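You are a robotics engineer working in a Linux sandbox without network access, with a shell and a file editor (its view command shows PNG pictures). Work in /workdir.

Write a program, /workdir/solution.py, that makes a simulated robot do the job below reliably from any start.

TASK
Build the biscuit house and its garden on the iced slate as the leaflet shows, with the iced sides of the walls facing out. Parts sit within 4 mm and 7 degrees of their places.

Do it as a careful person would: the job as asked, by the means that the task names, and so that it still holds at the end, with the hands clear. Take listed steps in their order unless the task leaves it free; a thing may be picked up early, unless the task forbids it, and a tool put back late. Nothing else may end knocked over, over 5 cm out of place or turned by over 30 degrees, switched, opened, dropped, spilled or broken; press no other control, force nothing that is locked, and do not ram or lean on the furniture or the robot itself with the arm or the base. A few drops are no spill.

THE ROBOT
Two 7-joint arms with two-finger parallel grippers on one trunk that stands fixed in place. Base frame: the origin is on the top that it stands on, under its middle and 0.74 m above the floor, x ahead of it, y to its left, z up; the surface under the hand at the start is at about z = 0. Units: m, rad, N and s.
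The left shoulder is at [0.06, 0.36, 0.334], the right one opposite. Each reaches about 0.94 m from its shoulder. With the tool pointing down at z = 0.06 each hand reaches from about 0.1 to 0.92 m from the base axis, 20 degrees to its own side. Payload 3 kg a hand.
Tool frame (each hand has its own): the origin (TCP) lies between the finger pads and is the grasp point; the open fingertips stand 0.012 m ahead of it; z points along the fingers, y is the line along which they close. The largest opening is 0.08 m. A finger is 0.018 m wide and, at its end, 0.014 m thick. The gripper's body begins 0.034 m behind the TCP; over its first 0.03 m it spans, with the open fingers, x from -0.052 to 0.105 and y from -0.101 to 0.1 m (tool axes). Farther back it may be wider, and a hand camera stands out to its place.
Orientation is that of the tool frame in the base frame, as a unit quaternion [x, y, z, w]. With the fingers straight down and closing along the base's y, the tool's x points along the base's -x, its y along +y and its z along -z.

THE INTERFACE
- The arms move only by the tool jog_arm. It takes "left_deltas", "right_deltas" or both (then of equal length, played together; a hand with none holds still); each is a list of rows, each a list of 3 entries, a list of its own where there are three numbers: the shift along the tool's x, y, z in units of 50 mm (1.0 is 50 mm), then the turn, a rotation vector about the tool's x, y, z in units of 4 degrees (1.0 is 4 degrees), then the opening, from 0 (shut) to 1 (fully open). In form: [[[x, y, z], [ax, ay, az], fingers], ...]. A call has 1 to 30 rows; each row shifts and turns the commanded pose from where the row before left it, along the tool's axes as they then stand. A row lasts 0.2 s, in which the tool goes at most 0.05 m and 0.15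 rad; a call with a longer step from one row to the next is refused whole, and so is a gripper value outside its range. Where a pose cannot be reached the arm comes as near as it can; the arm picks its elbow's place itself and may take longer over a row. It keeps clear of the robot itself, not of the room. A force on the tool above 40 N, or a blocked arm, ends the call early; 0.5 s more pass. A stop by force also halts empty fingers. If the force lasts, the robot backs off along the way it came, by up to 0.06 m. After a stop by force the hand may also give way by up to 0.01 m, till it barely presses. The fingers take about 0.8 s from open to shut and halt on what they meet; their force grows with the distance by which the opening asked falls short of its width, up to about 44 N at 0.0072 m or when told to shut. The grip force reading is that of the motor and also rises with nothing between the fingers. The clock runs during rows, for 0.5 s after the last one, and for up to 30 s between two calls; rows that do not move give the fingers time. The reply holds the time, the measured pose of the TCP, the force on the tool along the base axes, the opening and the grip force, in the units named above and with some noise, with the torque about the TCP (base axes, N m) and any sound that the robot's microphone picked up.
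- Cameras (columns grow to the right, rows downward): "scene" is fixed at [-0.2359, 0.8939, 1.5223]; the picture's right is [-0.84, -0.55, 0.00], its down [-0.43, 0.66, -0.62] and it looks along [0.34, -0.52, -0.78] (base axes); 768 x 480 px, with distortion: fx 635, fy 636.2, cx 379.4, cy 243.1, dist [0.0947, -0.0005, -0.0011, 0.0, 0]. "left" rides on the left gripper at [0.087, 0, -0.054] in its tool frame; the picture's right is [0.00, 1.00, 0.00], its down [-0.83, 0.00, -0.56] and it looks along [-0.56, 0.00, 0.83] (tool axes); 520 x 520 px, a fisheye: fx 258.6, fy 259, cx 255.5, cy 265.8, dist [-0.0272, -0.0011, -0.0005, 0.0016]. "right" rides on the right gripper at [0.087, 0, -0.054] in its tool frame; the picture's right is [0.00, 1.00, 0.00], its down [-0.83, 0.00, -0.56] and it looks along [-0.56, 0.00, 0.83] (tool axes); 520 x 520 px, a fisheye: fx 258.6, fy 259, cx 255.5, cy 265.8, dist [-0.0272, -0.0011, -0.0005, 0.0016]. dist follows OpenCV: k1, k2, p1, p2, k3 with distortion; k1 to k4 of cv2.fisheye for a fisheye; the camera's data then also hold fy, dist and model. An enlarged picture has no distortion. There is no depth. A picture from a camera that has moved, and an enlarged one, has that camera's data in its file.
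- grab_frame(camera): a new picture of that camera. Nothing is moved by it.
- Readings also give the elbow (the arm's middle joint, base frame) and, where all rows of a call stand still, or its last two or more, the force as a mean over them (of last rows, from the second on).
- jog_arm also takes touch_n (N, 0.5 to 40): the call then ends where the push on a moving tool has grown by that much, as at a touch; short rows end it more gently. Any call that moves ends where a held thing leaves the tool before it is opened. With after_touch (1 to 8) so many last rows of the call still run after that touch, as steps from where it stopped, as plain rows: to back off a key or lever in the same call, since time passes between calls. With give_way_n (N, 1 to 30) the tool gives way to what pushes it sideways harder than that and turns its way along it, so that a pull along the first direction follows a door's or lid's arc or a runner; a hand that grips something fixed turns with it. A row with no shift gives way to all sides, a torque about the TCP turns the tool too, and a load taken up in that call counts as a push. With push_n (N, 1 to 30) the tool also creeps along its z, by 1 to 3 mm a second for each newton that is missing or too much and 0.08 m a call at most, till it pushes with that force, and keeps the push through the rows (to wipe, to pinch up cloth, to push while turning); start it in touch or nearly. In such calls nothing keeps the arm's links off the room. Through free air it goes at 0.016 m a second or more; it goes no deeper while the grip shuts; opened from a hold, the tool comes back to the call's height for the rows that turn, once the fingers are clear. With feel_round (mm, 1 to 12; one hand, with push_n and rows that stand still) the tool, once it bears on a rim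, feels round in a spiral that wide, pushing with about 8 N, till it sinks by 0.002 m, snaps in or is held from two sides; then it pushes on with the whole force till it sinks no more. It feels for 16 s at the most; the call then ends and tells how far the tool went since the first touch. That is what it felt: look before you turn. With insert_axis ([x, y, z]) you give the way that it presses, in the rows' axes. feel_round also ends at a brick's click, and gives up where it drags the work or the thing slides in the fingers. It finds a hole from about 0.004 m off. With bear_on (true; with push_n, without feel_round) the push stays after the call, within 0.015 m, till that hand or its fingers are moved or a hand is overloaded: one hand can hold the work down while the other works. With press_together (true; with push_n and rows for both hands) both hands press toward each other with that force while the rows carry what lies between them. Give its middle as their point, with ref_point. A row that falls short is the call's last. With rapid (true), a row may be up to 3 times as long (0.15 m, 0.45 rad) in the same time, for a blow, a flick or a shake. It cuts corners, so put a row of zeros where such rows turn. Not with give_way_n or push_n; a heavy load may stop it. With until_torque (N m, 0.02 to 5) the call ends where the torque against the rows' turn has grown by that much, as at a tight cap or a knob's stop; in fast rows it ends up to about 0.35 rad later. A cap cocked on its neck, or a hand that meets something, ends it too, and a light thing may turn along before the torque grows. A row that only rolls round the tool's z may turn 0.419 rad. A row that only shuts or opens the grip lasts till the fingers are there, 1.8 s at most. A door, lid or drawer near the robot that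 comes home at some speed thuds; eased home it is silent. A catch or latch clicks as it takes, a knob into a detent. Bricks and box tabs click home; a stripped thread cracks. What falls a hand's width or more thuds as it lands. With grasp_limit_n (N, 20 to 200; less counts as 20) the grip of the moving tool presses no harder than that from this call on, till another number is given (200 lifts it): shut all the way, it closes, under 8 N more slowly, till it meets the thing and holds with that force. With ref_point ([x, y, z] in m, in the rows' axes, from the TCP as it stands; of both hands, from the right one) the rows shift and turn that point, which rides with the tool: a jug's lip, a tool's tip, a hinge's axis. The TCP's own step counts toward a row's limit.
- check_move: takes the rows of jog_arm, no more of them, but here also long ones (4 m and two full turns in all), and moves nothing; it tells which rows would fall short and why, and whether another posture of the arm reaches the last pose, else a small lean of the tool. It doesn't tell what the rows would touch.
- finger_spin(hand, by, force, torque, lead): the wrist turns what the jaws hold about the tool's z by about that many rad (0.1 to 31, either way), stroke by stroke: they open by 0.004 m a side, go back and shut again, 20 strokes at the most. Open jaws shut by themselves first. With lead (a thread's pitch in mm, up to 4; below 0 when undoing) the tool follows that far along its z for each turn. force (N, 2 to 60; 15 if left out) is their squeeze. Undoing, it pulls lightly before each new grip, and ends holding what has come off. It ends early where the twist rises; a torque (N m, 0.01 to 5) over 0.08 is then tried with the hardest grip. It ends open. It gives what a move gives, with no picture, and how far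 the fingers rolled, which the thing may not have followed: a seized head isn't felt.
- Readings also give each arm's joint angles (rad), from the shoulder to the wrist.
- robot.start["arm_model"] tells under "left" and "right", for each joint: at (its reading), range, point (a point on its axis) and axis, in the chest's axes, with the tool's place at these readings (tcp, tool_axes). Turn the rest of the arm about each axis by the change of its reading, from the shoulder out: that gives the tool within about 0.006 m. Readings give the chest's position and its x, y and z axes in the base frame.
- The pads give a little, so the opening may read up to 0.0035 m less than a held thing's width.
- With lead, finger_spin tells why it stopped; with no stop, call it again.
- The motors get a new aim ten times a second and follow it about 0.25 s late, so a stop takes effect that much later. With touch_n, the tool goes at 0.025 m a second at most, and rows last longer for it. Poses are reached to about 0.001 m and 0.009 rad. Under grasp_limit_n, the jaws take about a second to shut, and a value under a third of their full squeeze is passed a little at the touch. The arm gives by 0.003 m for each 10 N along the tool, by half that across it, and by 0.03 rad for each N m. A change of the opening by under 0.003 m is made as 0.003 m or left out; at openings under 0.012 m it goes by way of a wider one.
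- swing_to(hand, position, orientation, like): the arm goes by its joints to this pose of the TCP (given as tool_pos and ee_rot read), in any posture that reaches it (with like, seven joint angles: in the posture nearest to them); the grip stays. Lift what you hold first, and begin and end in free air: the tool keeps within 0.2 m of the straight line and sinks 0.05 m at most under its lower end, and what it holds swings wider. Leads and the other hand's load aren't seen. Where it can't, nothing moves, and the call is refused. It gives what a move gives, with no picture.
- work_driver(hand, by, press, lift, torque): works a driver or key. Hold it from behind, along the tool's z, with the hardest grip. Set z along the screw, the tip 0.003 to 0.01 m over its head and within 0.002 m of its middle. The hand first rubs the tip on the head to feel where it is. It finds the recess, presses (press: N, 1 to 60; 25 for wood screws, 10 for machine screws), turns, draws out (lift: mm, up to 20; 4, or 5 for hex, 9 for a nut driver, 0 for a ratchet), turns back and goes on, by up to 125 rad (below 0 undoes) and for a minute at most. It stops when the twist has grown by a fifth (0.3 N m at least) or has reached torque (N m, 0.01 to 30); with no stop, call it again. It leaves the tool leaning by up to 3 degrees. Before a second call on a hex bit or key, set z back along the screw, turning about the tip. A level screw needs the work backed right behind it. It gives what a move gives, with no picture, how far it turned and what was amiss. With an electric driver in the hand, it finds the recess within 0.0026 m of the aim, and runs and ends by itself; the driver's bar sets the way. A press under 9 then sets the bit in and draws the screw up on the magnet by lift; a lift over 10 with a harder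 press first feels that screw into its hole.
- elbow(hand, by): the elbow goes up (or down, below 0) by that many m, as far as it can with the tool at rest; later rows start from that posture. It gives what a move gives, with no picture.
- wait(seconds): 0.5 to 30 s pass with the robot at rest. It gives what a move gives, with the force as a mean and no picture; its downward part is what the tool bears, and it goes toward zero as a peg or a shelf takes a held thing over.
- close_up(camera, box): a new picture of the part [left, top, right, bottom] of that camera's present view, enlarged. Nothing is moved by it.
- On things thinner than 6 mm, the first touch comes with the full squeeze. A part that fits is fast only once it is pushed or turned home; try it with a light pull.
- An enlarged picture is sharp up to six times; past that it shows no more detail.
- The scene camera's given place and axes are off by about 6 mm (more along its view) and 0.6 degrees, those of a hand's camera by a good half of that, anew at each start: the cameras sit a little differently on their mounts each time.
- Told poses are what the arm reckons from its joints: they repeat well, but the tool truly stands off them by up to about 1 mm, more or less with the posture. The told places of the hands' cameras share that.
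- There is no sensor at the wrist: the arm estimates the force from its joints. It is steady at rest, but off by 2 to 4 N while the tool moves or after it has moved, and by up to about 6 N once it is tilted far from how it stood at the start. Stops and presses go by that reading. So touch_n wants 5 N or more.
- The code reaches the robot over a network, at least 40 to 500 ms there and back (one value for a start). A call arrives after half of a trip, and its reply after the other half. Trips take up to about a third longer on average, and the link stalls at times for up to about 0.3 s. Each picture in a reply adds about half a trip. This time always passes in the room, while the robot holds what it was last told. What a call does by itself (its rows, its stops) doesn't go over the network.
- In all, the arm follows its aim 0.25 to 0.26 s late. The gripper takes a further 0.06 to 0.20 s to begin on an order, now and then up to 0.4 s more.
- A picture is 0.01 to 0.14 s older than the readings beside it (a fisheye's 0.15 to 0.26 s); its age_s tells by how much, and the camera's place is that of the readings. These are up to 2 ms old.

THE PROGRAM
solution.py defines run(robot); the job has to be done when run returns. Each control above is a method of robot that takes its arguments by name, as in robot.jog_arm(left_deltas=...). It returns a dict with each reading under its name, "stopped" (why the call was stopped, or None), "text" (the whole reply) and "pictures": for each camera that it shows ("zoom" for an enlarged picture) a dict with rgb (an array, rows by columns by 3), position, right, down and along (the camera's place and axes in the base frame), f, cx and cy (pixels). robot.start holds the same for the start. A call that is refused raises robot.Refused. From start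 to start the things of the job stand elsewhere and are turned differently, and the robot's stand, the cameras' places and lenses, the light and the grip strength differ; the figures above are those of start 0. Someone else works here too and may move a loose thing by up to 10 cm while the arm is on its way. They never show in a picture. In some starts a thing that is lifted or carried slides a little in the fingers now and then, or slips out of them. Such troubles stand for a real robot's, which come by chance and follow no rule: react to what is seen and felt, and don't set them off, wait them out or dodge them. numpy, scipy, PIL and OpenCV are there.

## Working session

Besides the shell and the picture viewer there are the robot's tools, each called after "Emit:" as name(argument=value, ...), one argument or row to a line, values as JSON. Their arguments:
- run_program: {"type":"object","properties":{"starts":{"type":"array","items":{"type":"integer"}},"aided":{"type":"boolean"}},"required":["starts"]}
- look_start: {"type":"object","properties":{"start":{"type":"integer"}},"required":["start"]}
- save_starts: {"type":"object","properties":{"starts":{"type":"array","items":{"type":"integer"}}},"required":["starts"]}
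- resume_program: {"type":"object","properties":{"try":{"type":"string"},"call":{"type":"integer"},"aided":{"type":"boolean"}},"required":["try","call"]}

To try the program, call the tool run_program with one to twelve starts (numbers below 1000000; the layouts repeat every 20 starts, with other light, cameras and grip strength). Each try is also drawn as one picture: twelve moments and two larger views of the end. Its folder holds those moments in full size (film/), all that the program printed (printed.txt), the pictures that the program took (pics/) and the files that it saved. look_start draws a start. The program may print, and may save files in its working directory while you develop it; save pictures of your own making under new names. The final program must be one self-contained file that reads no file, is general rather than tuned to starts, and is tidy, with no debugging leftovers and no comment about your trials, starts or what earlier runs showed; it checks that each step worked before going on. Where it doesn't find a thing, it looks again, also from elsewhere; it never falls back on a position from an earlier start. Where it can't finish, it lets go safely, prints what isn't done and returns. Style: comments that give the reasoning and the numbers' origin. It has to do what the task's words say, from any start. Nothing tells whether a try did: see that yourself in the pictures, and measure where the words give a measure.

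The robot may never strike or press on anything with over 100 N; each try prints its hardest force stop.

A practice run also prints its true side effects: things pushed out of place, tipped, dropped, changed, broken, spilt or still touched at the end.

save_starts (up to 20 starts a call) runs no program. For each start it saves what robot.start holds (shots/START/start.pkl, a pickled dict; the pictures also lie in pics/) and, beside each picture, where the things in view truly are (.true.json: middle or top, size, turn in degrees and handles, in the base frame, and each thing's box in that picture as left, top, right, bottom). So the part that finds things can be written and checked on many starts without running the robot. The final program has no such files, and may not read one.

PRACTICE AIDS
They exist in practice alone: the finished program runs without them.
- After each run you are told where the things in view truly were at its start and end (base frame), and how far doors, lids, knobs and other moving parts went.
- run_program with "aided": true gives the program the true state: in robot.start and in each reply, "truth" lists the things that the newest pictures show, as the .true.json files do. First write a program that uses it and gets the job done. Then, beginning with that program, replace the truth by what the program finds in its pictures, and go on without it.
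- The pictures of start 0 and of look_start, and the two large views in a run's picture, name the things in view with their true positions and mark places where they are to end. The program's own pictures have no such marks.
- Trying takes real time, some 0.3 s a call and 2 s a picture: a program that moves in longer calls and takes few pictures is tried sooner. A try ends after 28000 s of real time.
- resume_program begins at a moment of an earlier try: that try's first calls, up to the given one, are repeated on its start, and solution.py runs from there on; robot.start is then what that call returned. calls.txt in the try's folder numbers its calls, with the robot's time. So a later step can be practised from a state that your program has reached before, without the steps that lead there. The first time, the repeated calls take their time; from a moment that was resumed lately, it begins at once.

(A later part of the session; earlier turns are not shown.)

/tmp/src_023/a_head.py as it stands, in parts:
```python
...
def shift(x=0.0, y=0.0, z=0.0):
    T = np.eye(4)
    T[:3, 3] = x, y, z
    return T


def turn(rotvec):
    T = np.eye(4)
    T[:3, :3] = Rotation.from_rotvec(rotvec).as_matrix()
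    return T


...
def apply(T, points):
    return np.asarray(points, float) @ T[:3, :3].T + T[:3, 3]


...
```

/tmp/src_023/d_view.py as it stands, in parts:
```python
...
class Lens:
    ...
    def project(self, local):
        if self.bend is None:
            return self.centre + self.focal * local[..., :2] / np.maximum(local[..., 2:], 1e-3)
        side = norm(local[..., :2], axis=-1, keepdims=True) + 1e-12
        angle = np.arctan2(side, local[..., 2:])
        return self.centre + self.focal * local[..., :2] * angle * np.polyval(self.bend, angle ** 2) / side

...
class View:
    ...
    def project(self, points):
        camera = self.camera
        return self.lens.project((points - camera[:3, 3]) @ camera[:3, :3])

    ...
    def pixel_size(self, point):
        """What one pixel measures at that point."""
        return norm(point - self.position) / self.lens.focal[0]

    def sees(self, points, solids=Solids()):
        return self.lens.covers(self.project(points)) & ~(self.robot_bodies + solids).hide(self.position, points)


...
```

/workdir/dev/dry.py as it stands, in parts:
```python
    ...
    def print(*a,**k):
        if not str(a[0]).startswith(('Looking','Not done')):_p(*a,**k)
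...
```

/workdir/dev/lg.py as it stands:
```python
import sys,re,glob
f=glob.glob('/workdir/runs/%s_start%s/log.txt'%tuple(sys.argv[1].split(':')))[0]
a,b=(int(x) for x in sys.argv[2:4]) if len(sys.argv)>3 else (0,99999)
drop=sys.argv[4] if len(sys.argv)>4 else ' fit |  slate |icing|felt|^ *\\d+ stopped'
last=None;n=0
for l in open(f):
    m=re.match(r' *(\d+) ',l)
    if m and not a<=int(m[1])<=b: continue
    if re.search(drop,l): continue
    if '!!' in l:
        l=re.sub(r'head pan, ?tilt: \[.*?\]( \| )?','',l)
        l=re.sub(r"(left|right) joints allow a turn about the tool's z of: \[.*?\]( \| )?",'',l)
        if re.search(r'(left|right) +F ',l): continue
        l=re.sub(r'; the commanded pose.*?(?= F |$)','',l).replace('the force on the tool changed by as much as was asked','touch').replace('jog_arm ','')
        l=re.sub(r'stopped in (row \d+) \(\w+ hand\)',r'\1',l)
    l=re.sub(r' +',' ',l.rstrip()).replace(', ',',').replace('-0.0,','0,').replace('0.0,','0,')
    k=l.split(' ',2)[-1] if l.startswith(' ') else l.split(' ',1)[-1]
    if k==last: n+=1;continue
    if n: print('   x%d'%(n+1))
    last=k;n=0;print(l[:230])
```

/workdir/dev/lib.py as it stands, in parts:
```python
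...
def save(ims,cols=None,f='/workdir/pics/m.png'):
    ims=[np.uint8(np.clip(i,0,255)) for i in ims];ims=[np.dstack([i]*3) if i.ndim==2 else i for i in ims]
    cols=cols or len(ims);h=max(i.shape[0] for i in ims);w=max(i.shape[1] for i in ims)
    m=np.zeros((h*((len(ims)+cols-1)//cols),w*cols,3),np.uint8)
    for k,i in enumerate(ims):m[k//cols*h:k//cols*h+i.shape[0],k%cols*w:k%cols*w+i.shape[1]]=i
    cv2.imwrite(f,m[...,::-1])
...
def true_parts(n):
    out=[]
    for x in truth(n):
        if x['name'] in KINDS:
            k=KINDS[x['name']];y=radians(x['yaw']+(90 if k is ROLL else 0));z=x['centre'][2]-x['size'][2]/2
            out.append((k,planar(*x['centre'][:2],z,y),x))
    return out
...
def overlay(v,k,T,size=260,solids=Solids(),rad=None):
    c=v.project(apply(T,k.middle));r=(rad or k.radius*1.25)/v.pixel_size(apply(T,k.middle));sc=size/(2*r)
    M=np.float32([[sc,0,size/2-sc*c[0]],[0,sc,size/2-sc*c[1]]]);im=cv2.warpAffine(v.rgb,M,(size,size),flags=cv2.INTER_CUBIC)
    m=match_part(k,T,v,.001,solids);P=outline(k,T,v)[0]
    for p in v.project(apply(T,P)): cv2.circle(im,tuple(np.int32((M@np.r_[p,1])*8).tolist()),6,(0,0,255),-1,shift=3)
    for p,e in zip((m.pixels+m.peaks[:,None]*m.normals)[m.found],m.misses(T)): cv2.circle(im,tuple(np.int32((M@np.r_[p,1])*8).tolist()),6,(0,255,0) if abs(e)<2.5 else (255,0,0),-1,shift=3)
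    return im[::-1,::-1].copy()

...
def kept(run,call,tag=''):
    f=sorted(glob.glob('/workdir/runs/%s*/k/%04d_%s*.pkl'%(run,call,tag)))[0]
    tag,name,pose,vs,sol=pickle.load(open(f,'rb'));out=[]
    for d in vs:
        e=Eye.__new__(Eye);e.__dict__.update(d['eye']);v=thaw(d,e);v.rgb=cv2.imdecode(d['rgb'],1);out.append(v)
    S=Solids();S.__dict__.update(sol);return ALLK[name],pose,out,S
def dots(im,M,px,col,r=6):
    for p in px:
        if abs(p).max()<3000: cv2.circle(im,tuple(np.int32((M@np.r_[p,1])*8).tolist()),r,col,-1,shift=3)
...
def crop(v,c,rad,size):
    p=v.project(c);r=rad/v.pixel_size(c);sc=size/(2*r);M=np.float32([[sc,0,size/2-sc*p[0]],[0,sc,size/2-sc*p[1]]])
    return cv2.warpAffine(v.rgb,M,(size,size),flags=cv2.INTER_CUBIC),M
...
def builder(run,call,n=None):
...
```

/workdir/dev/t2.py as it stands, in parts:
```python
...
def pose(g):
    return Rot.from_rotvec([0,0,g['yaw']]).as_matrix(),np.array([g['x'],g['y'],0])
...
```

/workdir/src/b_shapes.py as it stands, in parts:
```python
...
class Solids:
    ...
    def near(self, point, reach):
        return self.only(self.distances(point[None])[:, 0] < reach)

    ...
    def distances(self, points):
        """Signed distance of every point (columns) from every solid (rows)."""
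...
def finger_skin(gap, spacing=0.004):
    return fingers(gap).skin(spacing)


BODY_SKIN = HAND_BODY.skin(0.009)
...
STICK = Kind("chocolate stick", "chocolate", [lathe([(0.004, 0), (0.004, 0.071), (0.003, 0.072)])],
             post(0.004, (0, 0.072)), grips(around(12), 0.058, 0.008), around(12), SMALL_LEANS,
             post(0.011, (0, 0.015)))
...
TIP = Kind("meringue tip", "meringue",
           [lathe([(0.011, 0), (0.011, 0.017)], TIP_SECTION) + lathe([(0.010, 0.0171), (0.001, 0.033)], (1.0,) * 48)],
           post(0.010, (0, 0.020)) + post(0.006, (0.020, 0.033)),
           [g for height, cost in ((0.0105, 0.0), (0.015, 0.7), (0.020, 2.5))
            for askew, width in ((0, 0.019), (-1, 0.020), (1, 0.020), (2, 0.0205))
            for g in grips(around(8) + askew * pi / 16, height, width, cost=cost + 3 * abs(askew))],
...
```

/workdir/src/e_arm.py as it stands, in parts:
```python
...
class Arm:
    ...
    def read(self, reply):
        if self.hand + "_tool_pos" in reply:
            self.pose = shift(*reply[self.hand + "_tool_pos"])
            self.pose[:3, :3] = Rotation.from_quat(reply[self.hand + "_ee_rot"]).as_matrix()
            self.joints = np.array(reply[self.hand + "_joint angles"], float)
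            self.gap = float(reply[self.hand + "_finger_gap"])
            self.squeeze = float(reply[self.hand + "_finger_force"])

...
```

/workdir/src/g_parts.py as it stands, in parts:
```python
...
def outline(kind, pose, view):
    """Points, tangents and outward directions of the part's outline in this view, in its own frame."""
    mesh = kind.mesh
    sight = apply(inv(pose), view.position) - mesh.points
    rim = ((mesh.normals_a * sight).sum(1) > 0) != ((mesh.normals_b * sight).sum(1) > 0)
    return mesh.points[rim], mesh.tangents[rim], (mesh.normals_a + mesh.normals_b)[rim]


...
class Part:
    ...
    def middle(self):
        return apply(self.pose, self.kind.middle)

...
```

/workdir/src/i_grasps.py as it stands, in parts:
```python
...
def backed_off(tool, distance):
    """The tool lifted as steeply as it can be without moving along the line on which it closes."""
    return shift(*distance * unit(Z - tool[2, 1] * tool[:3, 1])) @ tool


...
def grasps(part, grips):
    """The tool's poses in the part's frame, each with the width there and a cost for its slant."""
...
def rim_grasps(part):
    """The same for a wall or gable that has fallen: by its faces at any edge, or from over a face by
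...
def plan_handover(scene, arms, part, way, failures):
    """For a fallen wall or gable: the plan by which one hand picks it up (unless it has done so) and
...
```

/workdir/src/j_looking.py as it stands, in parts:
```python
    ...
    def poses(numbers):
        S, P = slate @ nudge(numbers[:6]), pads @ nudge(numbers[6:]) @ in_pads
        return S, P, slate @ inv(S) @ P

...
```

```bash
cd /workdir && grep -E "fit .*star" runs/030_start82/log.txt | grep True | cut -c1-90 | head -40; ls runs/030_start82/k | grep survey; python - <<'E'
import sys;sys.path.insert(0,'dev')
from lib import *
for k,P,x in true_parts(2):
    if 'star' in k.name or k is TIP or k is STICK: print(k.name,x['centre'],x.get('tilt'))
E
```

```text
  56 fit large star 0.7 [ 0.2888 -0.237   0.0091] True
  56 fit small star 0.69 [ 0.2799 -0.3319  0.0092] True
  56 fit medium star 0.66 [ 0.2799 -0.3931  0.0093] True
  56 fit tiny star 0.57 [ 0.2562 -0.5334 -0.0003] True
 111 fit small star 0.69 [ 0.28   -0.3321  0.0092] True
 111 fit large star 0.69 [ 0.2891 -0.237   0.0092] True
 111 fit medium star 0.67 [ 0.2798 -0.3932  0.0092] True
 111 fit tiny star 0.54 [ 0.2559 -0.5336 -0.0006] True
 254 fit small star 0.69 [ 0.2799 -0.3319  0.0092] True
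 254 fit large star 0.69 [ 0.2891 -0.2369  0.0094] True
 254 fit medium star 0.67 [ 0.2799 -0.393   0.0093] True
 254 fit tiny star 0.49 [ 0.2554 -0.5331 -0.0006] True
 432 fit medium star 0.67 [ 0.2799 -0.3932  0.0092] True
 432 fit small star 0.66 [ 0.2799 -0.332   0.009 ] True
 432 fit tiny star 0.56 [ 0.256  -0.5334 -0.0005] True
 745 fit medium star 0.67 [ 0.2798 -0.3931  0.0093] True
 745 fit small star 0.67 [ 0.28   -0.332   0.0092] True
 745 fit tiny star 0.53 [ 0.256  -0.5333 -0.0005] True
 745 fit large star 0.67 [ 0.2883 -0.2368  0.0203] True
 832 fit small star 0.7 [0.268  0.1586 0.0093] True
 832 fit large star 0.66 [ 0.2884 -0.2368  0.0093] True
 832 fit medium star 0.62 [ 0.2694 -0.4401  0.0091] True
 832 fit tiny star 0.54 [ 0.2561 -0.5332 -0.0004] True
 878 fit large star 0.68 [ 0.2883 -0.2369  0.0091] True
 878 fit medium star 0.63 [ 0.2693 -0.4403  0.009 ] True
 878 fit small star 0.63 [0.2682 0.1586 0.0095] True
 878 fit tiny star 0.56 [ 0.2559 -0.5336 -0.0005] True
 924 fit small star 0.67 [0.2682 0.1586 0.0093] True
 924 fit large star 0.66 [ 0.2883 -0.2368  0.0093] True
 924 fit medium star 0.62 [ 0.2694 -0.4403  0.009 ] True
 924 fit tiny star 0.51 [ 0.2561 -0.5333 -0.0006] True
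0056_survey_wall.pkl
0111_survey_wall.pkl
0254_survey_wall.pkl
0432_survey_wall.pkl
0745_survey_wall.pkl
0832_survey_wall.pkl
0878_survey_wall.pkl
0924_survey_wall.pkl
chocolate stick [0.46, -0.445, 0.046] 0
large star [0.289, -0.237, 0.016] 0
medium star [0.28, -0.393, 0.016] 0
small star [0.28, -0.332, 0.016] 0
tiny star [0.256, -0.534, 0.006] 0
meringue tip [0.495, -0.454, 0.027] 0
```

```bash
cd /workdir && for f in runs/0*/log.txt; do python - "$f" <<'E'
import sys,re
f=sys.argv[1];L=open(f).read().splitlines();last=None;grip=None
for i,l in enumerate(L):
    if '== FILL' in l: last=l.split('FILL')[1].split('clock')[0]
    if ' grip ' in l: grip=int(l.split()[0])
    if 'SLIP at' in l:
        m=re.findall(r'\[([^\]]*)\]',l)
        print(f.split('/')[1],l.split()[0],'after',int(l.split()[0])-(grip or 0),last,l.split()[3],m[0].split()[:3] if m else '')
E
done
```

```text
015_start10 101 after 2  door gable  jog_arm ['396.0', '401.2', '178.5']
015_start4 253 after 2  roof  jog_arm ['419.3', '-164.4', '152.2']
016_start13 364 after 14  roof  jog_arm ['299.4', '81.9', '101.9']
016_start2 200 after 2  wall  jog_arm ['393.1', '174.2', '176.7']
016_start4 220 after 2  wall  jog_arm ['386.1', '273.4', '241.0']
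018_start30 106 after 4  door gable  swing_to ['218.0', '51.4', '239.8']
021_start55 102 after 2  door gable  jog_arm ['395.2', '341.0', '199.1']
021_start55 415 after 1  wafer roll  jog_arm ['258.2', '280.6', '55.6']
021_start55 601 after 2  wafer roll  jog_arm ['256.9', '280.8', '240.0']
021_start60 260 after 2  roof  jog_arm ['420.0', '-262.4', '206.8']
021_start65 605 after 1  meringue tip  jog_arm ['421.3', '-465.6', '45.5']
023_start63 64 after 2  round window gable  jog_arm ['457.9', '392.9', '211.5']
023_start68 393 after 3  chocolate stick  swing_to ['441.2', '-158.4', '241.8']
023_start74 262 after 2  roof  jog_arm ['421.6', '-164.9', '225.2']
023_start74 597 after 3  medium star  swing_to ['393.5', '-12.9', '245.2']
030_start82 63 after 1  round window gable  jog_arm ['459.6', '300.6', '114.4']
030_start88 112 after 2  door gable  jog_arm ['394.8', '402.0', '186.6']
030_start97 362 after 16  door gable  jog_arm ['445.5', '30.9', '268.4']
```

```bash
cd /workdir && cat /tmp/v.py | head -30; cat dev/ed.py; for n in 80 81 84 85 86 87 88 89; do echo -n "$n: "; grep -E "TROUBLE" runs/030_start$n/log.txt | tail -1; done
```

```text
import sys;sys.path.insert(0,'/workdir/dev')
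from lib import *
ims=[]
for d in sorted(glob.glob('/workdir/runs/023_*')):
    r=d.split('/')[-1];c=440 if r.endswith('68') else int(sorted(glob.glob(d+'/k/*survey*'))[0].split('/')[-1][:4])
    k,T,vs,S=kept(r,c,'survey');sc=Scene([]);sc.slate=T;sc.read_bench(vs)
    G=np.stack(np.meshgrid(np.arange(.68,.46,-.0015),np.arange(.5,-.6,-.0015),[0.],indexing='ij'),-1)[:,:,0]
    tot=0;W=0
    for v in vs:
        px=v.project(G);w=v.is_open(px)*(v.lens.focal[0]/((G-v.position)**2).sum(2))**4*(unit(v.position-G)[...,2])**24
        tot=tot+sample(np.float32(v.rgb),px)*w[...,None];W=W+w
    im=np.uint8(tot/np.maximum(W,1e-9)[...,None]).copy()
    im[np.abs(sc.room.above(.01).distance(G+.01*Z))<.001]=(0,255,0)
    cv2.putText(im,r,(5,135),0,.5,(255,255,0));ims.append(im)
save(ims,2)
def sub(f,a,b):
    f='/workdir/src/'+f;s=open(f).read();assert s.count(a)==1,(f,a[:60],s.count(a));open(f,'w').write(s.replace(a,b))
def between(f,a,b,new):
    f='/workdir/src/'+f;s=open(f).read();i=s.index(a);j=s.index(b,i) if b else len(s);open(f,'w').write(s[:i]+new+s[j:])
80:  832 TROUBLE no grasp suits the chocolate stick
81:  444 TROUBLE no grasp suits the door gable
84:  640 TROUBLE no grasp suits the wall
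85:  389 TROUBLE no grasp suits the round window gable
86:  556 TROUBLE no grasp suits the wall
87: 1382 TROUBLE no grasp suits the snowman
88:  615 TROUBLE no grasp suits the wall
89:  529 TROUBLE no grasp suits the wall
```

```bash
cd /workdir && cat > dev/cases.py <<'E'
import sys;sys.path.insert(0,'/workdir/dev')
from lib import *
CASES={80:('chocolate stick',),81:('door gable',),84:('wall',),85:('round window gable',),86:('wall',),87:('snowman',),88:('wall',),89:('wall',)}
def case(n,run='030'):
    b,P=builder('%s_start%d'%(run,n),None)
    place=next(p for p in P if not p.part)
    parts=[p for p in b.scene.parts if p.kind is place.kind and not p.place]
    part=min(parts,key=lambda p:p.pose[2,2])
    return b,P,place,part
E
cat > /tmp/c.py <<'E'
import sys;sys.path.insert(0,'/workdir/dev')
from cases import *
ims=[]
for n in CASES:
    b,P,place,part=case(n);r='030_start%d'%n
    c=int(sorted(glob.glob('/workdir/runs/'+r+'/k/*survey*'))[-1].split('/')[-1][:4])
    k,T,vs,S=kept(r,c,'survey')
    v=min((v for v in vs if v.sees(part.middle[None])[0]),key=lambda v:v.pixel_size(part.middle))
    im,M=crop(v,part.middle,.16,400);dots(im,M,v.project(apply(part.pose,outline(part.kind,part.pose,v)[0])),(0,0,255),4)
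    im=im[::-1,::-1].copy();cv2.putText(im,str(n),(5,20),0,.7,(255,255,0),2);ims.append(im)
    print(n,part.kind.name,part.middle.round(3),'normal z',part.pose[2,1].round(2),'up',part.pose[2,2].round(2))
save(ims,4)
E
export OMP_NUM_THREADS=1; python /tmp/c.py
```

```text
80 chocolate stick [ 0.067 -0.568  0.031] normal z 0.0 up 0.81
81 door gable [0.367 0.19  0.041] normal z -0.76 up 0.65
84 wall [0.366 0.048 0.046] normal z 0.82 up 0.1
85 round window gable [0.451 0.27  0.021] normal z -0.99 up 0.14
86 wall [0.38  0.134 0.029] normal z -1.0 up -0.0
87 snowman [ 0.456 -0.1    0.013] normal z 0.0 up -0.25
88 wall [0.366 0.24  0.018] normal z 0.98 up 0.19
89 wall [0.42  0.173 0.017] normal z -0.95 up -0.0
```

View /workdir/pics/m.png

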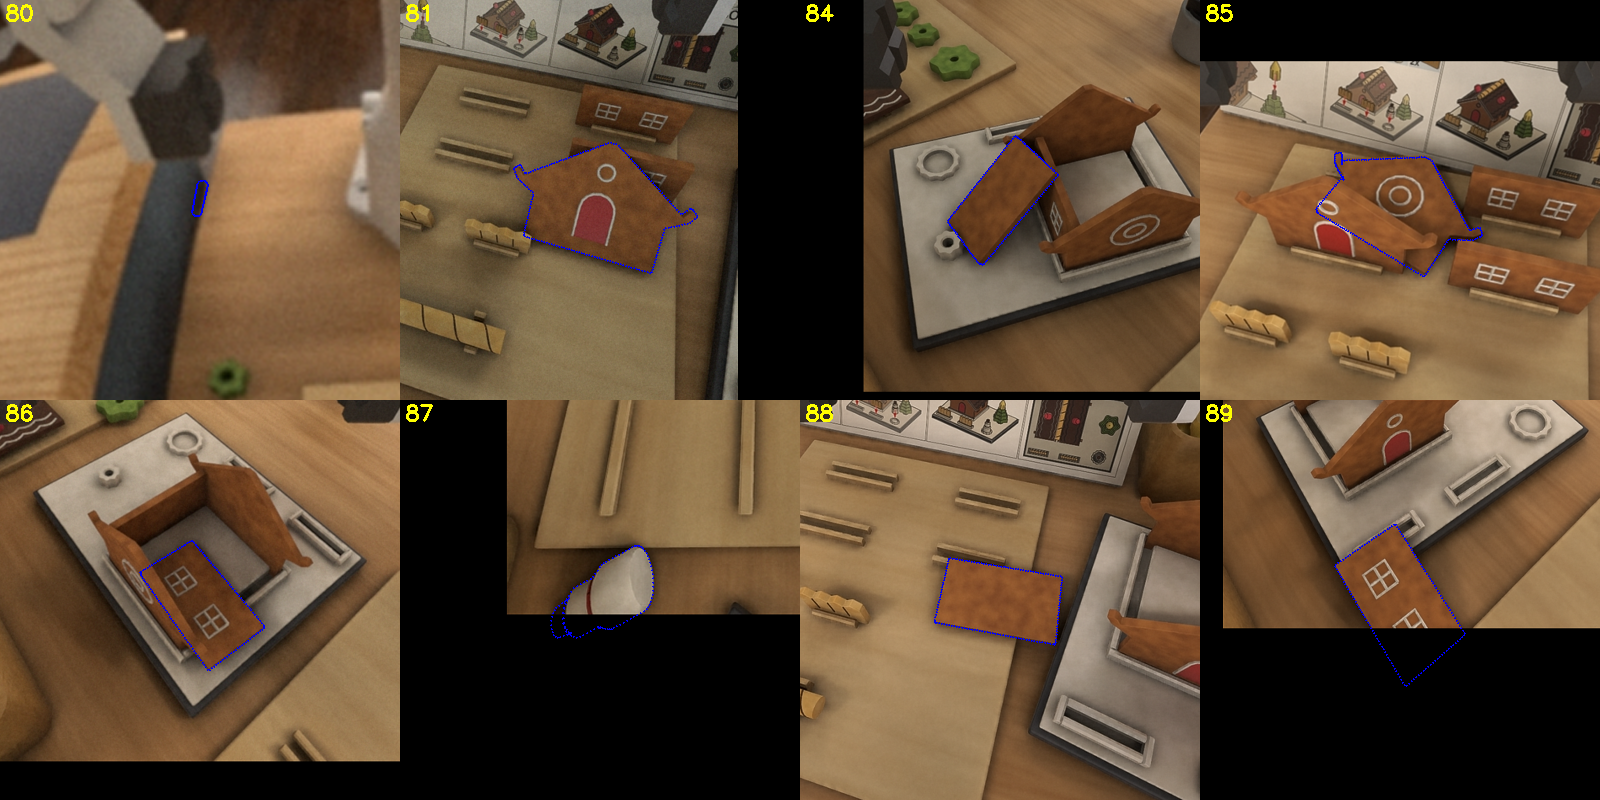

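```bash
cd /workdir && cat > /tmp/c.py <<'E'
import sys;sys.path.insert(0,'/workdir/dev')
from cases import *
import collections
for n in (81,84,85,86,87,88,89):
    b,P,place,part=case(n);sc=b.scene
    solids=sc.solids(without=part)+sc.columns
    G=list(rim_grasps(part) if part.kind.colours=='biscuit' else grasps(part,part.kind.grips));C=collections.Counter();ok=0
    for g,w,c in G:
        tools=[backed_off(part.pose@g,d) for d in(.025,0)];S=solids.near(part.middle,.25)
        f=np.min([S.distances(apply(t,finger_skin(round(min(w+.006,.08),3)))).min(1) for t in tools],0)-.001
        h=np.min([S.distances(apply(t,BODY_SKIN)).min(1) for t in tools],0)-.003
        if f.min()<0:C['f',tuple(S.poses[f.argmin(),:3,3].round(2).tolist())]+=1
        elif h.min()<0:C['h',tuple(S.poses[h.argmin(),:3,3].round(2).tolist())]+=1
        else: ok+=1
    t=time.time();p=part.kind.colours=='biscuit' and plan_handover(sc,b.arms,part,sc.slate@place.way,())
    print(n,len(G),'ok',ok,C.most_common(5),p and p.cost,round(time.time()-t))
E
export OMP_NUM_THREADS=1; python /tmp/c.py; grep -E "stick" runs/030_start80/log.txt | grep -E "True|fallen" | head -24 | cut -c1-100
```

```text
81 288 ok 0 [(('f', (0.36, 0.25, 0.0)), 256), (('f', (0.0, 0.0, -0.05)), 32)] None 3
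84 540 ok 122 [(('f', (0.27, 0.04, 0.06)), 116), (('f', (0.32, 0.05, 0.01)), 104), (('f', (0.33, 0.07, 0.04)), 96), (('h', (0.63, -0.01, 0.04)), 59), (('h', (0.29, 0.04, 0.07)), 23)] None 11
85 600 ok 0 [(('f', (0.36, 0.25, 0.0)), 228), (('f', (0.4, 0.3, 0.01)), 142), (('f', (0.0, 0.0, -0.05)), 120), (('f', (0.4, 0.3, 0.04)), 42), (('f', (0.46, 0.17, 0.04)), 36)] None 4
86 900 ok 0 [(('f', (0.36, 0.11, 0.02)), 506), (('f', (0.33, 0.07, 0.01)), 158), (('f', (0.41, 0.1, 0.06)), 140), (('f', (0.41, 0.1, 0.04)), 84), (('f', (0.41, 0.09, 0.07)), 8)] None 4
87 38 ok 0 [(('f', (0.0, 0.0, -0.05)), 24), (('f', (0.36, -0.25, 0.0)), 10), (('f', (0.63, -0.01, 0.04)), 4)] False 0
88 900 ok 41 [(('f', (0.36, 0.35, 0.0)), 364), (('f', (0.0, 0.0, -0.05)), 194), (('f', (0.4, 0.27, 0.01)), 150), (('f', (0.36, 0.05, 0.01)), 92), (('h', (0.34, 0.1, 0.06)), 25)] None 9
89 720 ok 69 [(('f', (0.0, 0.0, -0.05)), 252), (('f', (0.31, 0.06, 0.01)), 152), (('h', (0.63, -0.01, 0.04)), 127), (('f', (0.4, 0.13, 0.02)), 66), (('f', (0.36, 0.35, 0.0)), 26)] None 10
  56 fit chocolate stick 0.47 [ 0.4598 -0.4456  0.0094] True
 115 fit chocolate stick 0.46 [ 0.4597 -0.4455  0.0096] True
 182 fit chocolate stick 0.47 [ 0.4595 -0.4451  0.0097] True
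 249 fit chocolate stick 0.47 [ 0.4597 -0.4454  0.0096] True
 697 fallen chocolate stick 0.75 [ 0.073 -0.567  0.029] [0.58 0.36 0.73]
 697 fallen chocolate stick 0.71 [ 0.072 -0.568  0.029] [-0.57 -0.36 -0.74]
 697 fallen chocolate stick 0.67 [ 0.345 -0.3    0.018] [-0.95 -0.3  -0.11]
 697 fallen chocolate stick 0.66 [ 0.345 -0.299  0.018] [0.95 0.29 0.12]
 697 fit chocolate stick 0.55 [ 0.0595 -0.583  -0.0017] True
 742 fit chocolate stick 0.37 [ 0.0643 -0.582   0.002 ] True
 787 fit chocolate stick 0.4 [ 0.0945 -0.5803  0.0043] True
 832 fallen chocolate stick 0.68 [ 0.346 -0.299  0.018] [-0.95 -0.28 -0.12]
 832 fallen chocolate stick 0.68 [ 0.348 -0.299  0.019] [0.95 0.29 0.12]
 832 fallen chocolate stick 0.65 [ 0.076 -0.567  0.029] [0.57 0.36 0.74]
 832 fallen chocolate stick 0.65 [ 0.07  -0.568  0.029] [-0.5  -0.41 -0.76]
 832 fallen chocolate stick 0.64 [ 0.065 -0.567  0.03 ] [0.5  0.37 0.78]
 832 fallen chocolate stick 0.62 [ 0.358 -0.295  0.021] [0.96 0.29 0.02]
 832 fit chocolate stick 0.49 [ 0.0519 -0.5826  0.0003] True
```

```bash
cd /workdir && for n in 80 87 97; do echo == $n; grep -E " grip .* 0\.0[567]|OFFER|aloft|took" runs/030_start$n/log.txt | cut -c1-150; done; python - <<'E'
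import re
for n in (80,87,97):
    L=open(f'/workdir/runs/030_start{n}/log.txt').read().splitlines()
    T={int(l.split()[0]):l for l in open(f'/workdir/runs/030_start{n}/trace.txt')}
    for l in L:
        if 'OFFER' in l:
            c=int(l.split()[0]);h='left' if ' left ' in l else 'right';o=[]
            for k in range(c,c+22):
                w=T[k].split()
                if w[4]==h: o.append((round(float(w[1])-float(T[c].split()[1]),1),re.findall(r' (0\.\d+) \[',T[k])[-1]))
            print(n,c,o)
E
```

```text
== 80
 132  grip 0.0 0.0627108978858466 [-0.0 0.1 -0.3 0.1 0.1 -0.1]
 199  grip 0.0 0.0627108978858466 [0.8 0.1 -4.7 -0.2 -0.3 -0.3]
 268  grip 0.0582 0.06271089788584659 [-0.4 0.4 0.1 -0.1 -0.1 0.2]
 268 OFFER round window gable right 3.63 [-42.2 12.0 27.5 18.1 117.9 -117.9] [1.7 -0.0 84.4 -173.9 0.0 46.6]
 274  aloft 0.78 [4.5 -3.4 3.0 1.2 -2.4 -2.3]
 285  took 0.0053 [-0.1 0.1 -1.2 -0.3 0.2 -0.0]
== 87
 161  grip 0.0 0.06869768367495124 [0.5 -0.4 -2.0 0.0 -0.4 0.1]
 247  grip 0.0 0.06869768367495124 [1.8 -0.3 -3.1 0.2 -0.0 0.0]
 313  grip 0.0585 0.0627108978858466 [-0.3 0.5 0.5 -0.2 0.2 0.2]
 313 OFFER door gable right 3.75 [42.2 -10.5 27.5 -18.1 -117.9 -117.9] [-1.7 0.0 84.4 173.9 -0.0 46.6]
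 319  aloft 0.79 [1.6 3.2 -1.0 -0.6 -1.3 -2.8]
 330  took 0.0059 [1.0 0.4 -0.8 0.1 -0.3 0.0]
1260  grip 0.0484 0.05 [0.2 -0.4 0.2 0.3 -0.0 0.1]
1295  grip 0.0484 0.05 [0.8 -0.3 -0.1 0.1 -0.2 -0.3]
== 97
 163  grip 0.0404 0.06869768367495124 [-0.3 -0.1 0.0 0.2 -0.0 0.2]
 223  grip 0.0244 0.0627108978858466 [-1.3 0.4 -4.9 -0.0 -0.0 -0.1]
 285  grip 0.0 0.0627108978858466 [0.6 -1.4 -3.6 0.4 -0.0 -0.0]
 346  grip 0.0515 0.0627108978858466 [0.1 -0.3 0.3 -0.2 0.1 -0.3]
 346 OFFER door gable right 1.84 [43.1 -12.4 27.2 -86.4 2.0 25.2] [-0.6 0.0 82.9 0.0 170.0 0.0]
 352  aloft 0.36 [-2.6 0.5 3.2 3.3 2.4 -0.9]
 428  grip 0.0566 0.06271089788584659 [0.8 -0.1 0.2 -0.0 0.1 0.0]
 428 OFFER door gable right 0.69 [-43.1 9.9 27.2 86.4 -2.0 25.2] [0.6 -0.0 82.9 -179.3 0.0 15.7]
 433  aloft 0.66 [14.3 0.2 7.2 5.6 -7.1 -3.6]
 443  took 0.0057 [-1.1 -0.4 -1.4 -0.3 0.0 0.0]Traceback (most recent call last):
  File "<stdin>", line 10, in <module>
IndexError: list index out of range
```

```bash
cd /workdir && python - <<'E'
import re
for n in (80,87,97):
    L=open(f'/workdir/runs/030_start{n}/log.txt').read().splitlines()
    T={int(l.split()[0]):l for l in open(f'/workdir/runs/030_start{n}/trace.txt')}
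    for l in L:
        if 'OFFER' in l:
            c=int(l.split()[0]);h='left' if ' left ' in l else 'right';o=[]
            for k in range(c,c+20):
                if k not in T: continue
                w=T[k].split();g=re.findall(r' (0\.\d+) \[',T[k])
                if w[4]==h and g: o.append((round(float(w[1])-float(T[c].split()[1]),1),float(g[-1])))
            print(n,c,o)
E
sed -n '130,133p;197,200p' runs/030_start80/trace.txt | cut -c1-250
```

```text
80 268 [(0.0, 0.0582), (1.8, 0.0582), (4.0, 0.0582), (13.2, 0.0582), (15.9, 0.0569), (18.0, 0.0569), (23.7, 0.0569), (44.0, 0.065), (45.8, 0.065)]
87 313 [(0.0, 0.0585), (1.8, 0.0585), (4.0, 0.0585), (13.2, 0.0585), (14.5, 0.0585), (17.2, 0.0585), (22.5, 0.0585), (43.8, 0.0666), (45.5, 0.0663)]
97 346 [(0.0, 0.0515), (1.8, 0.0515), (3.7, 0.0515), (11.1, 0.0515), (14.6, 0.0513), (16.5, 0.0513), (21.3, 0.0513), (43.6, 0.0), (45.3, 0.0)]
97 428 [(0.0, 0.0566), (2.2, 0.0537), (4.2, 0.0537), (13.1, 0.0538), (16.4, 0.0538), (21.5, 0.0538), (36.8, 0.0621), (38.4, 0.0619), (39.6, 0.0619)]
130 238.8 329 jog_arm left [354.0 79.3 62.8 -87.0 -129.1 -12.8] [ 0.653  0.344  0.127  2.381 -0.159  0.867 -0.272] None 0.0731 [-0.6, -1.4, -1.3] []
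131 240.9 331 jog_arm left [352.0 78.4 38.0 -87.0 -129.1 -12.8] [ 0.658  0.408  0.122  2.37  -0.175  0.815 -0.257] None 0.0731 [-0.2, -0.9, -0.4] []
132 244.3 334 jog_arm left [352.0 78.2 38.2 -87.0 -129.1 -12.8] [ 0.658  0.408  0.124  2.37  -0.175  0.815 -0.255] None 0.0 [-0.9, -1.5, 0.2] []
133 246.5 336 jog_arm left [352.5 77.7 38.6 -87.0 -129.1 -12.8] [ 0.658  0.407  0.122  2.37  -0.175  0.815 -0.255] None 0.0726 [-0.5, -0.4, 0.6] []
197 362.8 453 jog_arm left [366.9 90.2 56.6 -85.8 -128.6 -18.0] [ 1.182  0.401 -0.391  2.358  0.017  0.874 -0.408] None 0.0726 [-0.7, -1.3, 0.3] []
198 365.0 454 jog_arm left [364.9 90.6 31.8 -85.6 -128.4 -18.6] [ 1.168  0.469 -0.367  2.344  0.037  0.829 -0.41 ] None 0.0726 [-0.7, -1.1, -0.6] []
199 368.4 458 jog_arm left [366.2 88.5 36.4 -85.6 -128.9 -18.2] [ 1.164  0.457 -0.367  2.344  0.038  0.833 -0.41 ] None 0.0 [-0.2, -1.1, 0.8] ['stopped in row 1 (left hand): the held thing left the tool; the commanded pose is now the measured one']
200 370.8 461 jog_arm left [366.2 88.6 35.8 -85.6 -128.9 -18.2] [ 1.164  0.459 -0.367  2.344  0.038  0.831 -0.408] None 0.0727 [-0.8, -2.0, -1.4] []
```

```bash
cd /workdir && cat > /tmp/c.py <<'E'
import sys;sys.path.insert(0,'/workdir/dev')
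from lib import *
ims=[]
for n,cs in ((80,(132,199,268)),(87,(161,247,313)),(97,(163,223,285,346,428)),(82,None)):
    r='030_start%d'%n;T={int(l.split()[0]):l for l in open(f'/workdir/runs/{r}/trace.txt')}
    cs=cs or [int(l.split()[0]) for l in open(f'/workdir/runs/{r}/log.txt') if 'OFFER' in l]
    for c in cs:
        cc=max(x for x in (int(f.split('/')[-1][:4]) for f in glob.glob(f'/workdir/runs/{r}/k/*confirm*')) if x<=c)
        k,P,vs,S=kept(r,cc,'confirm');v=np.array(re.findall(r'\[([^\]]*)\]',T[c-1])[0].split(),float)
        tool=shift(*v[:3]/1000)@turn(np.radians(v[3:]));pts=apply(inv(tool)@P,k.mesh.points);m=np.abs(pts[:,0])<.009;q=pts[m]
        a=q[q[:,1]<q[:,1].min()+.001];b=q[q[:,1]>q[:,1].max()-.001]
        print(n,c,re.findall(r' (0\.\d+) \[',T[c])[-1],'nz %.2f'%P[2,1],'z %.3f'%apply(P,k.middle)[2],'padz',(1000*np.array([a[:,2].min(),a[:,2].max(),b[:,2].min(),b[:,2].max()])).round(1),'n in tool',(inv(tool)@P)[:3,1].round(2))
        ims.append(overlay(vs[0],k,P,266,S))
save(ims,6)
E
export OMP_NUM_THREADS=1; python /tmp/c.py
```

```text
80 132 0.0 nz 0.99 z 0.021 padz [17.2 23.4 23.  23.9] n in tool [ 0.5  -0.   -0.86]
80 199 0.0 nz 1.00 z 0.017 padz [22.9 23.9 17.8 23.9] n in tool [ 0.5   0.01 -0.86]
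80 268 0.0582 nz 1.00 z 0.014 padz [ 9.1 15.1  9.2 15.2] n in tool [-0.  0. -1.]
87 161 0.0 nz -1.00 z 0.013 padz [15.4 21.7 15.6 21.9] n in tool [-0.25 -0.    0.97]
87 247 0.0 nz -1.00 z 0.013 padz [13.  19.3 12.8 19.1] n in tool [-0.26 -0.    0.96]
87 313 0.0585 nz -1.00 z 0.013 padz [ 7.8 13.8  7.6 13.6] n in tool [0. 0. 1.]
97 163 0.0404 nz -1.00 z 0.013 padz [12.1 18.4 11.8 18.1] n in tool [0.26 0.   0.97]
97 223 0.0244 nz -1.00 z 0.013 padz [12.6 18.9 13.2 19.4] n in tool [ 0.26 -0.    0.97]
97 285 0.0 nz -1.00 z 0.014 padz [11.6 17.9 11.9 18.1] n in tool [-0.26 -0.    0.97]
97 346 0.0515 nz -1.00 z 0.013 padz [10.7 17.  11.1 17.4] n in tool [ 0.26 -0.    0.97]
97 428 0.0566 nz 1.00 z 0.029 padz [ 8.7 15.   8.4 14.7] n in tool [ 0.26  0.   -0.97]
82 302 0.0498 nz 1.00 z 0.013 padz [ 7.4 23.5  7.2 23.4] n in tool [ 0.5  -0.   -0.87]
```

View /workdir/pics/m.png

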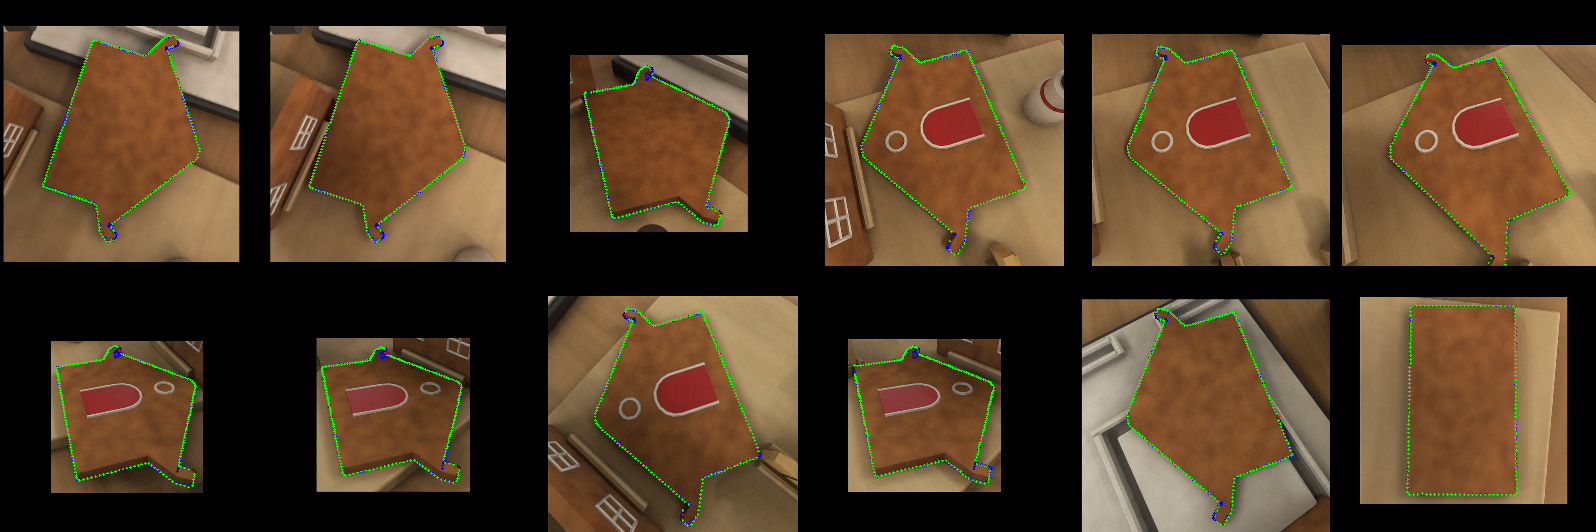

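```bash
cd /workdir && python dev/lg.py 030:87 690 870 ' fit |  slate |icing|felt|^ *\d+ stopped|remeasure|JUDGE|loose|fallen|watcher' | cut -c1-170 | head -50; grep -n "DROP" runs/030_start97/log.txt | cut -c1-80
```

```text
 694 exact 8 [0.1 0.1 0.1 0.1]
 696 confirm wafer roll 0.77 0.96 [2.3 0.3 -0.0 0.5 4.2 0.2]
 700 pinch 0.0155 0.0156 0.1
 702 pinch 0.0145 0.0146 0.1
 704 pinch 0.0135 0.0134 0.0
 704 grip 0.0134 0.014 [-0.6 0.3 0.2 0.2 0.0 -0.3]
 713 held [(223,0.9),(88,0.08),(131,0.08)] [0.4,0.4,1.2,0,0,0.1,0.5,-0.1,1.0,0.1,7.3,-0.2]
 713 held [(226,0.9),(112,0.04),(144,0.14)] [0.4,0.4,1.2,0,0,0.1,0.9,-0.3,0.5,0.2,2.8,-0.5]
 713 TROUBLE the wafer roll slipped out of the fingers
 763 == FILL wafer roll clock 1410.1 real 1589
 763 PLAN wafer roll left 2.18 [13.2 0.0 18.3 0.0 -150.0 0.0]
 772 exact 1 [0.1 0.2 0.1 0.1]
 774 confirm wafer roll 0.79 0.99 [0.2 -1.9 0.2 -17.5 -1.7 -0.2]
 777 pinch 0.0152 0.0153 0.1
 779 pinch 0.0142 0.0143 0.0
 781 pinch 0.0132 0.0133 0.2
 781 grip 0.0133 0.014 [0.9 -0.5 -0.5 0.2 -0.3 0.2]
 788 held [(256,0.93),(105,0.0),(134,0.09)] [0.4,0.6,1.0,0,0,0.1,-3.0,0,2.4,0,0.5,0.0]
 788 held [(256,0.92),(123,0.0),(144,0.2)] [0.4,0.6,0.9,0,0,0.1,-0.8,0.1,0.6,0,1.5,-0.2]
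 788 TROUBLE the wafer roll slipped out of the fingers
 838 == FILL wafer roll clock 1549.9 real 1731
 838 PLAN wafer roll left 2.9 [1.2 0.0 18.3 0.0 -150.0 0.0]
 846 exact 1 [-0.1 -0.1 -0.1 -0.1]
 848 confirm wafer roll 0.76 0.97 [0.3 -1.6 0.5 -17.7 -0.6 0.2]
 852 pinch 0.0149 0.0148 0.0
 854 pinch 0.013900000000000001 0.0138 0.1
 856 pinch 0.0129 0.0129 0.2
 856 grip 0.0129 0.014 [0.4 0.0 0.1 0.1 -0.5 0.4]
 863 held [(260,0.94),(92,0.77),(129,0.9)] [-0.3,0.3,0.6,0,0,0.1,-1.5,0.2,2.8,0,1.3,-0.0]
 867 held [(181,0.82),(92,0.7),(117,0.95)] [0.5,0.5,0.4,0,0,0.1,-0.4,0,0.3,0,0.1,-0.2]
 867 held [(180,0.79),(94,0.71),(117,0.94)] [0.7,0.5,0.1,-0.1,-0.1,0.1,-0.6,0,0.7,0.2,0,-0.2]
103: 103 DROP door gable [310.7 125.1 240.5 -124.3 -123.2 7.7]
474: 920 DROP medium star [354.4 -410.3 240.4 43.6 -155.7 16.8]
```

```bash
cd /workdir && python dev/lg.py 030:97 960 1300 ' fit |  slate |icing|felt|^ *\d+ stopped|remeasure|JUDGE|loose|fallen|watcher|slate views' | cut -c1-150 | head -44
```

```text
 968 == FILL medium star clock 1619.5 real 2017
 968 DRAG medium star right 0.29 [-0.03 -0.052 0. ] [358.0 -382.3 61.0 -16.6 -149.3 -16.6]
 971 confirm medium star 0.76 0.94 [0.1 -0.1 1.1 -0.5 0.1 -0.8]
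 973 !! right row 5: touch F [-0.4,1.8,0.8] gap 0.08
 973 touch [0.5 -0.2 8.3 0.0 0.0 0.0]
1008 == FILL medium star clock 1691.2 real 2100
1008 PLAN medium star right 2.64 [0.9 1.5 16.9 76.4 -132.3 20.5]
1011 confirm medium star 0.58 0.75 [0.9 0.6 -0.3 0.5 0.3 -0.3]
1016 pinch 0 0.0381 17.6
1016 grip 0.0381 0.0410875 [-0.5 0.0 -0.3 0.3 0.3 0.2]
1023 held [(195,0.97),(59,0.88),(0,0.0)] [0.5,1.4,0.7,0,0,0,-3.3,1.1,2.8,0.1,2.4,-0.0]
1023 held [(194,0.97),(57,0.61),(0,0.0)] [0.6,1.4,0.7,0,0,0,-1.5,0.5,1.4,0.4,-0.3,0.2]
1027 held [(126,0.98),(59,0.93),(63,0.25)] [0.3,0.8,0,0,0,0,-0.5,0,0.2,0,1.0,-0.2]
1027 held [(126,0.98),(55,0.87),(58,0.67)] [0.5,0.9,-0.2,-0.1,0.1,0,-0.5,-0.2,-1.5,0.5,6.2,0.3]
1030 held [(123,0.98),(54,0.81),(65,0.46)] [0.3,-0.7,0.7,-0.1,0,0.5,-0.4,0,-0.2,0.1,1.0,-1.3]
1030 held [(123,0.98),(59,0.81),(62,0.71)] [0.1,-0.7,0.8,-0.1,0,0.5,-0.2,0.4,-1.1,0.5,3.8,-2.4]
1033 held [(154,0.81),(59,0.81),(64,0.61)] [0.1,1.0,0.6,0.1,-0.1,-0.1,-0.5,0.1,0.4,-0.1,-0.8,0.5]
1033 held [(151,0.81),(59,0.83),(61,0.51)] [0.3,1.0,0.3,0,0,-0.1,-0.8,0.1,0.9,0,-2.0,1.3]
1033 stick 0.88 [-1.1 1.8 71.7]
1038 !! right row 13: touch F [1.4,0.9,1.5] gap 0.0381
1040 held [(153,0.86),(59,0.73),(62,0.58)] [-0.1,1.2,0.6,0,0,-0.1,0.3,0,0.3,0,0,0.9]
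1040 held [(152,0.87),(59,0.75),(61,0.59)] [0.2,1.2,0.2,-0.1,0,-0.1,1.5,0.1,0.4,-0.1,-4.7,2.9]
1040 seated medium star [-0.4 -1.3 39.3 -0.3 -0.2 -0.8]
1044 held [(137,0.91),(59,0.88),(61,0.7)] [0.1,1.6,0.3,0,0,-0.1,0.1,0,0.1,0,-1.3,-0.3]
1044 held [(137,0.91),(59,0.88),(63,0.65)] [0.2,1.6,0.2,-0.1,0.1,-0.1,0.2,0,0.3,0,-2.1,-0.2]
1044 stick 0.88 [-0.7 2.2 71.7]
1050 !! right row 13: touch F [0,1.6,3.8] gap 0.0348
1052 held [(118,0.9),(41,0.15),(55,0.27)] [0.7,0.9,-0.2,0,0.1,0,0,0,-0.2,0,-0.1,0.7]
1052 held [(116,0.91),(44,0.3),(50,0.34)] [0.8,0.9,-0.1,0,0.1,0,-1.7,-0.5,-0.8,0.3,-1.5,-11.2]
1052 held [(121,0.88),(48,0.56),(66,0.24)] [0.9,0.9,-0.2,-0.1,0.1,0,2.0,-0.7,-0.7,0.3,3.7,1.5]
1052 seated medium star [-1.9 -6.0 0.2 16.8 -11.5 -1.2]
1056 held [(162,0.93),(54,0.17),(79,0.28)] [0.3,1.5,-0.2,0,0,0,-0.2,0,0.1,0,-0.6,-0.2]
1056 held [(163,0.93),(79,0.34),(74,0.36)] [0.3,1.5,-0.3,0,0,0,-0.4,-1.2,-0.5,0.1,2.4,-5.8]
1056 held [(158,0.94),(58,0.34),(72,0.56)] [0.3,1.5,-0.3,0,0,0,4.2,-0.2,0.7,-1.2,-4.2,7.2]
1056 TROUBLE the medium star has shifted in the fingers
1058 refused it found no way there; nothing moved right [ 1.592 -0.312 -0.171 2.663 -0.548 1.353 -0.585] [ 1.0798 -0.7231 -0.0055 2.4883 -0.1764 1.507
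1060 refused it found no way there; nothing moved right [ 1.295 -0.517 -0.052 2.576 -0.351 1.424 -0.387] [ 1.0798 -0.7231 -0.0055 2.4883 -0.1764 1.507
1061 refused it found no way there; nothing moved right [ 1.295 -0.517 -0.052 2.576 -0.351 1.424 -0.387] [ 1.1874 -0.62 -0.0287 2.5321 -0.2637 1.4656 
1078 == FILL medium star clock 1808.4 real 2288
1078 SET DOWN medium star
1085 !! right row 17: touch F [1.3,-0.2,-0.9] gap 0.0346
1086 !! right row 4: touch F [1.4,0.7,0.9] gap 0.0346
1123 == FILL medium star clock 1884.5 real 2391
1123 PLAN medium star right 2.0 [-0.5 0.8 16.3 145.6 -84.0 25.7]
```

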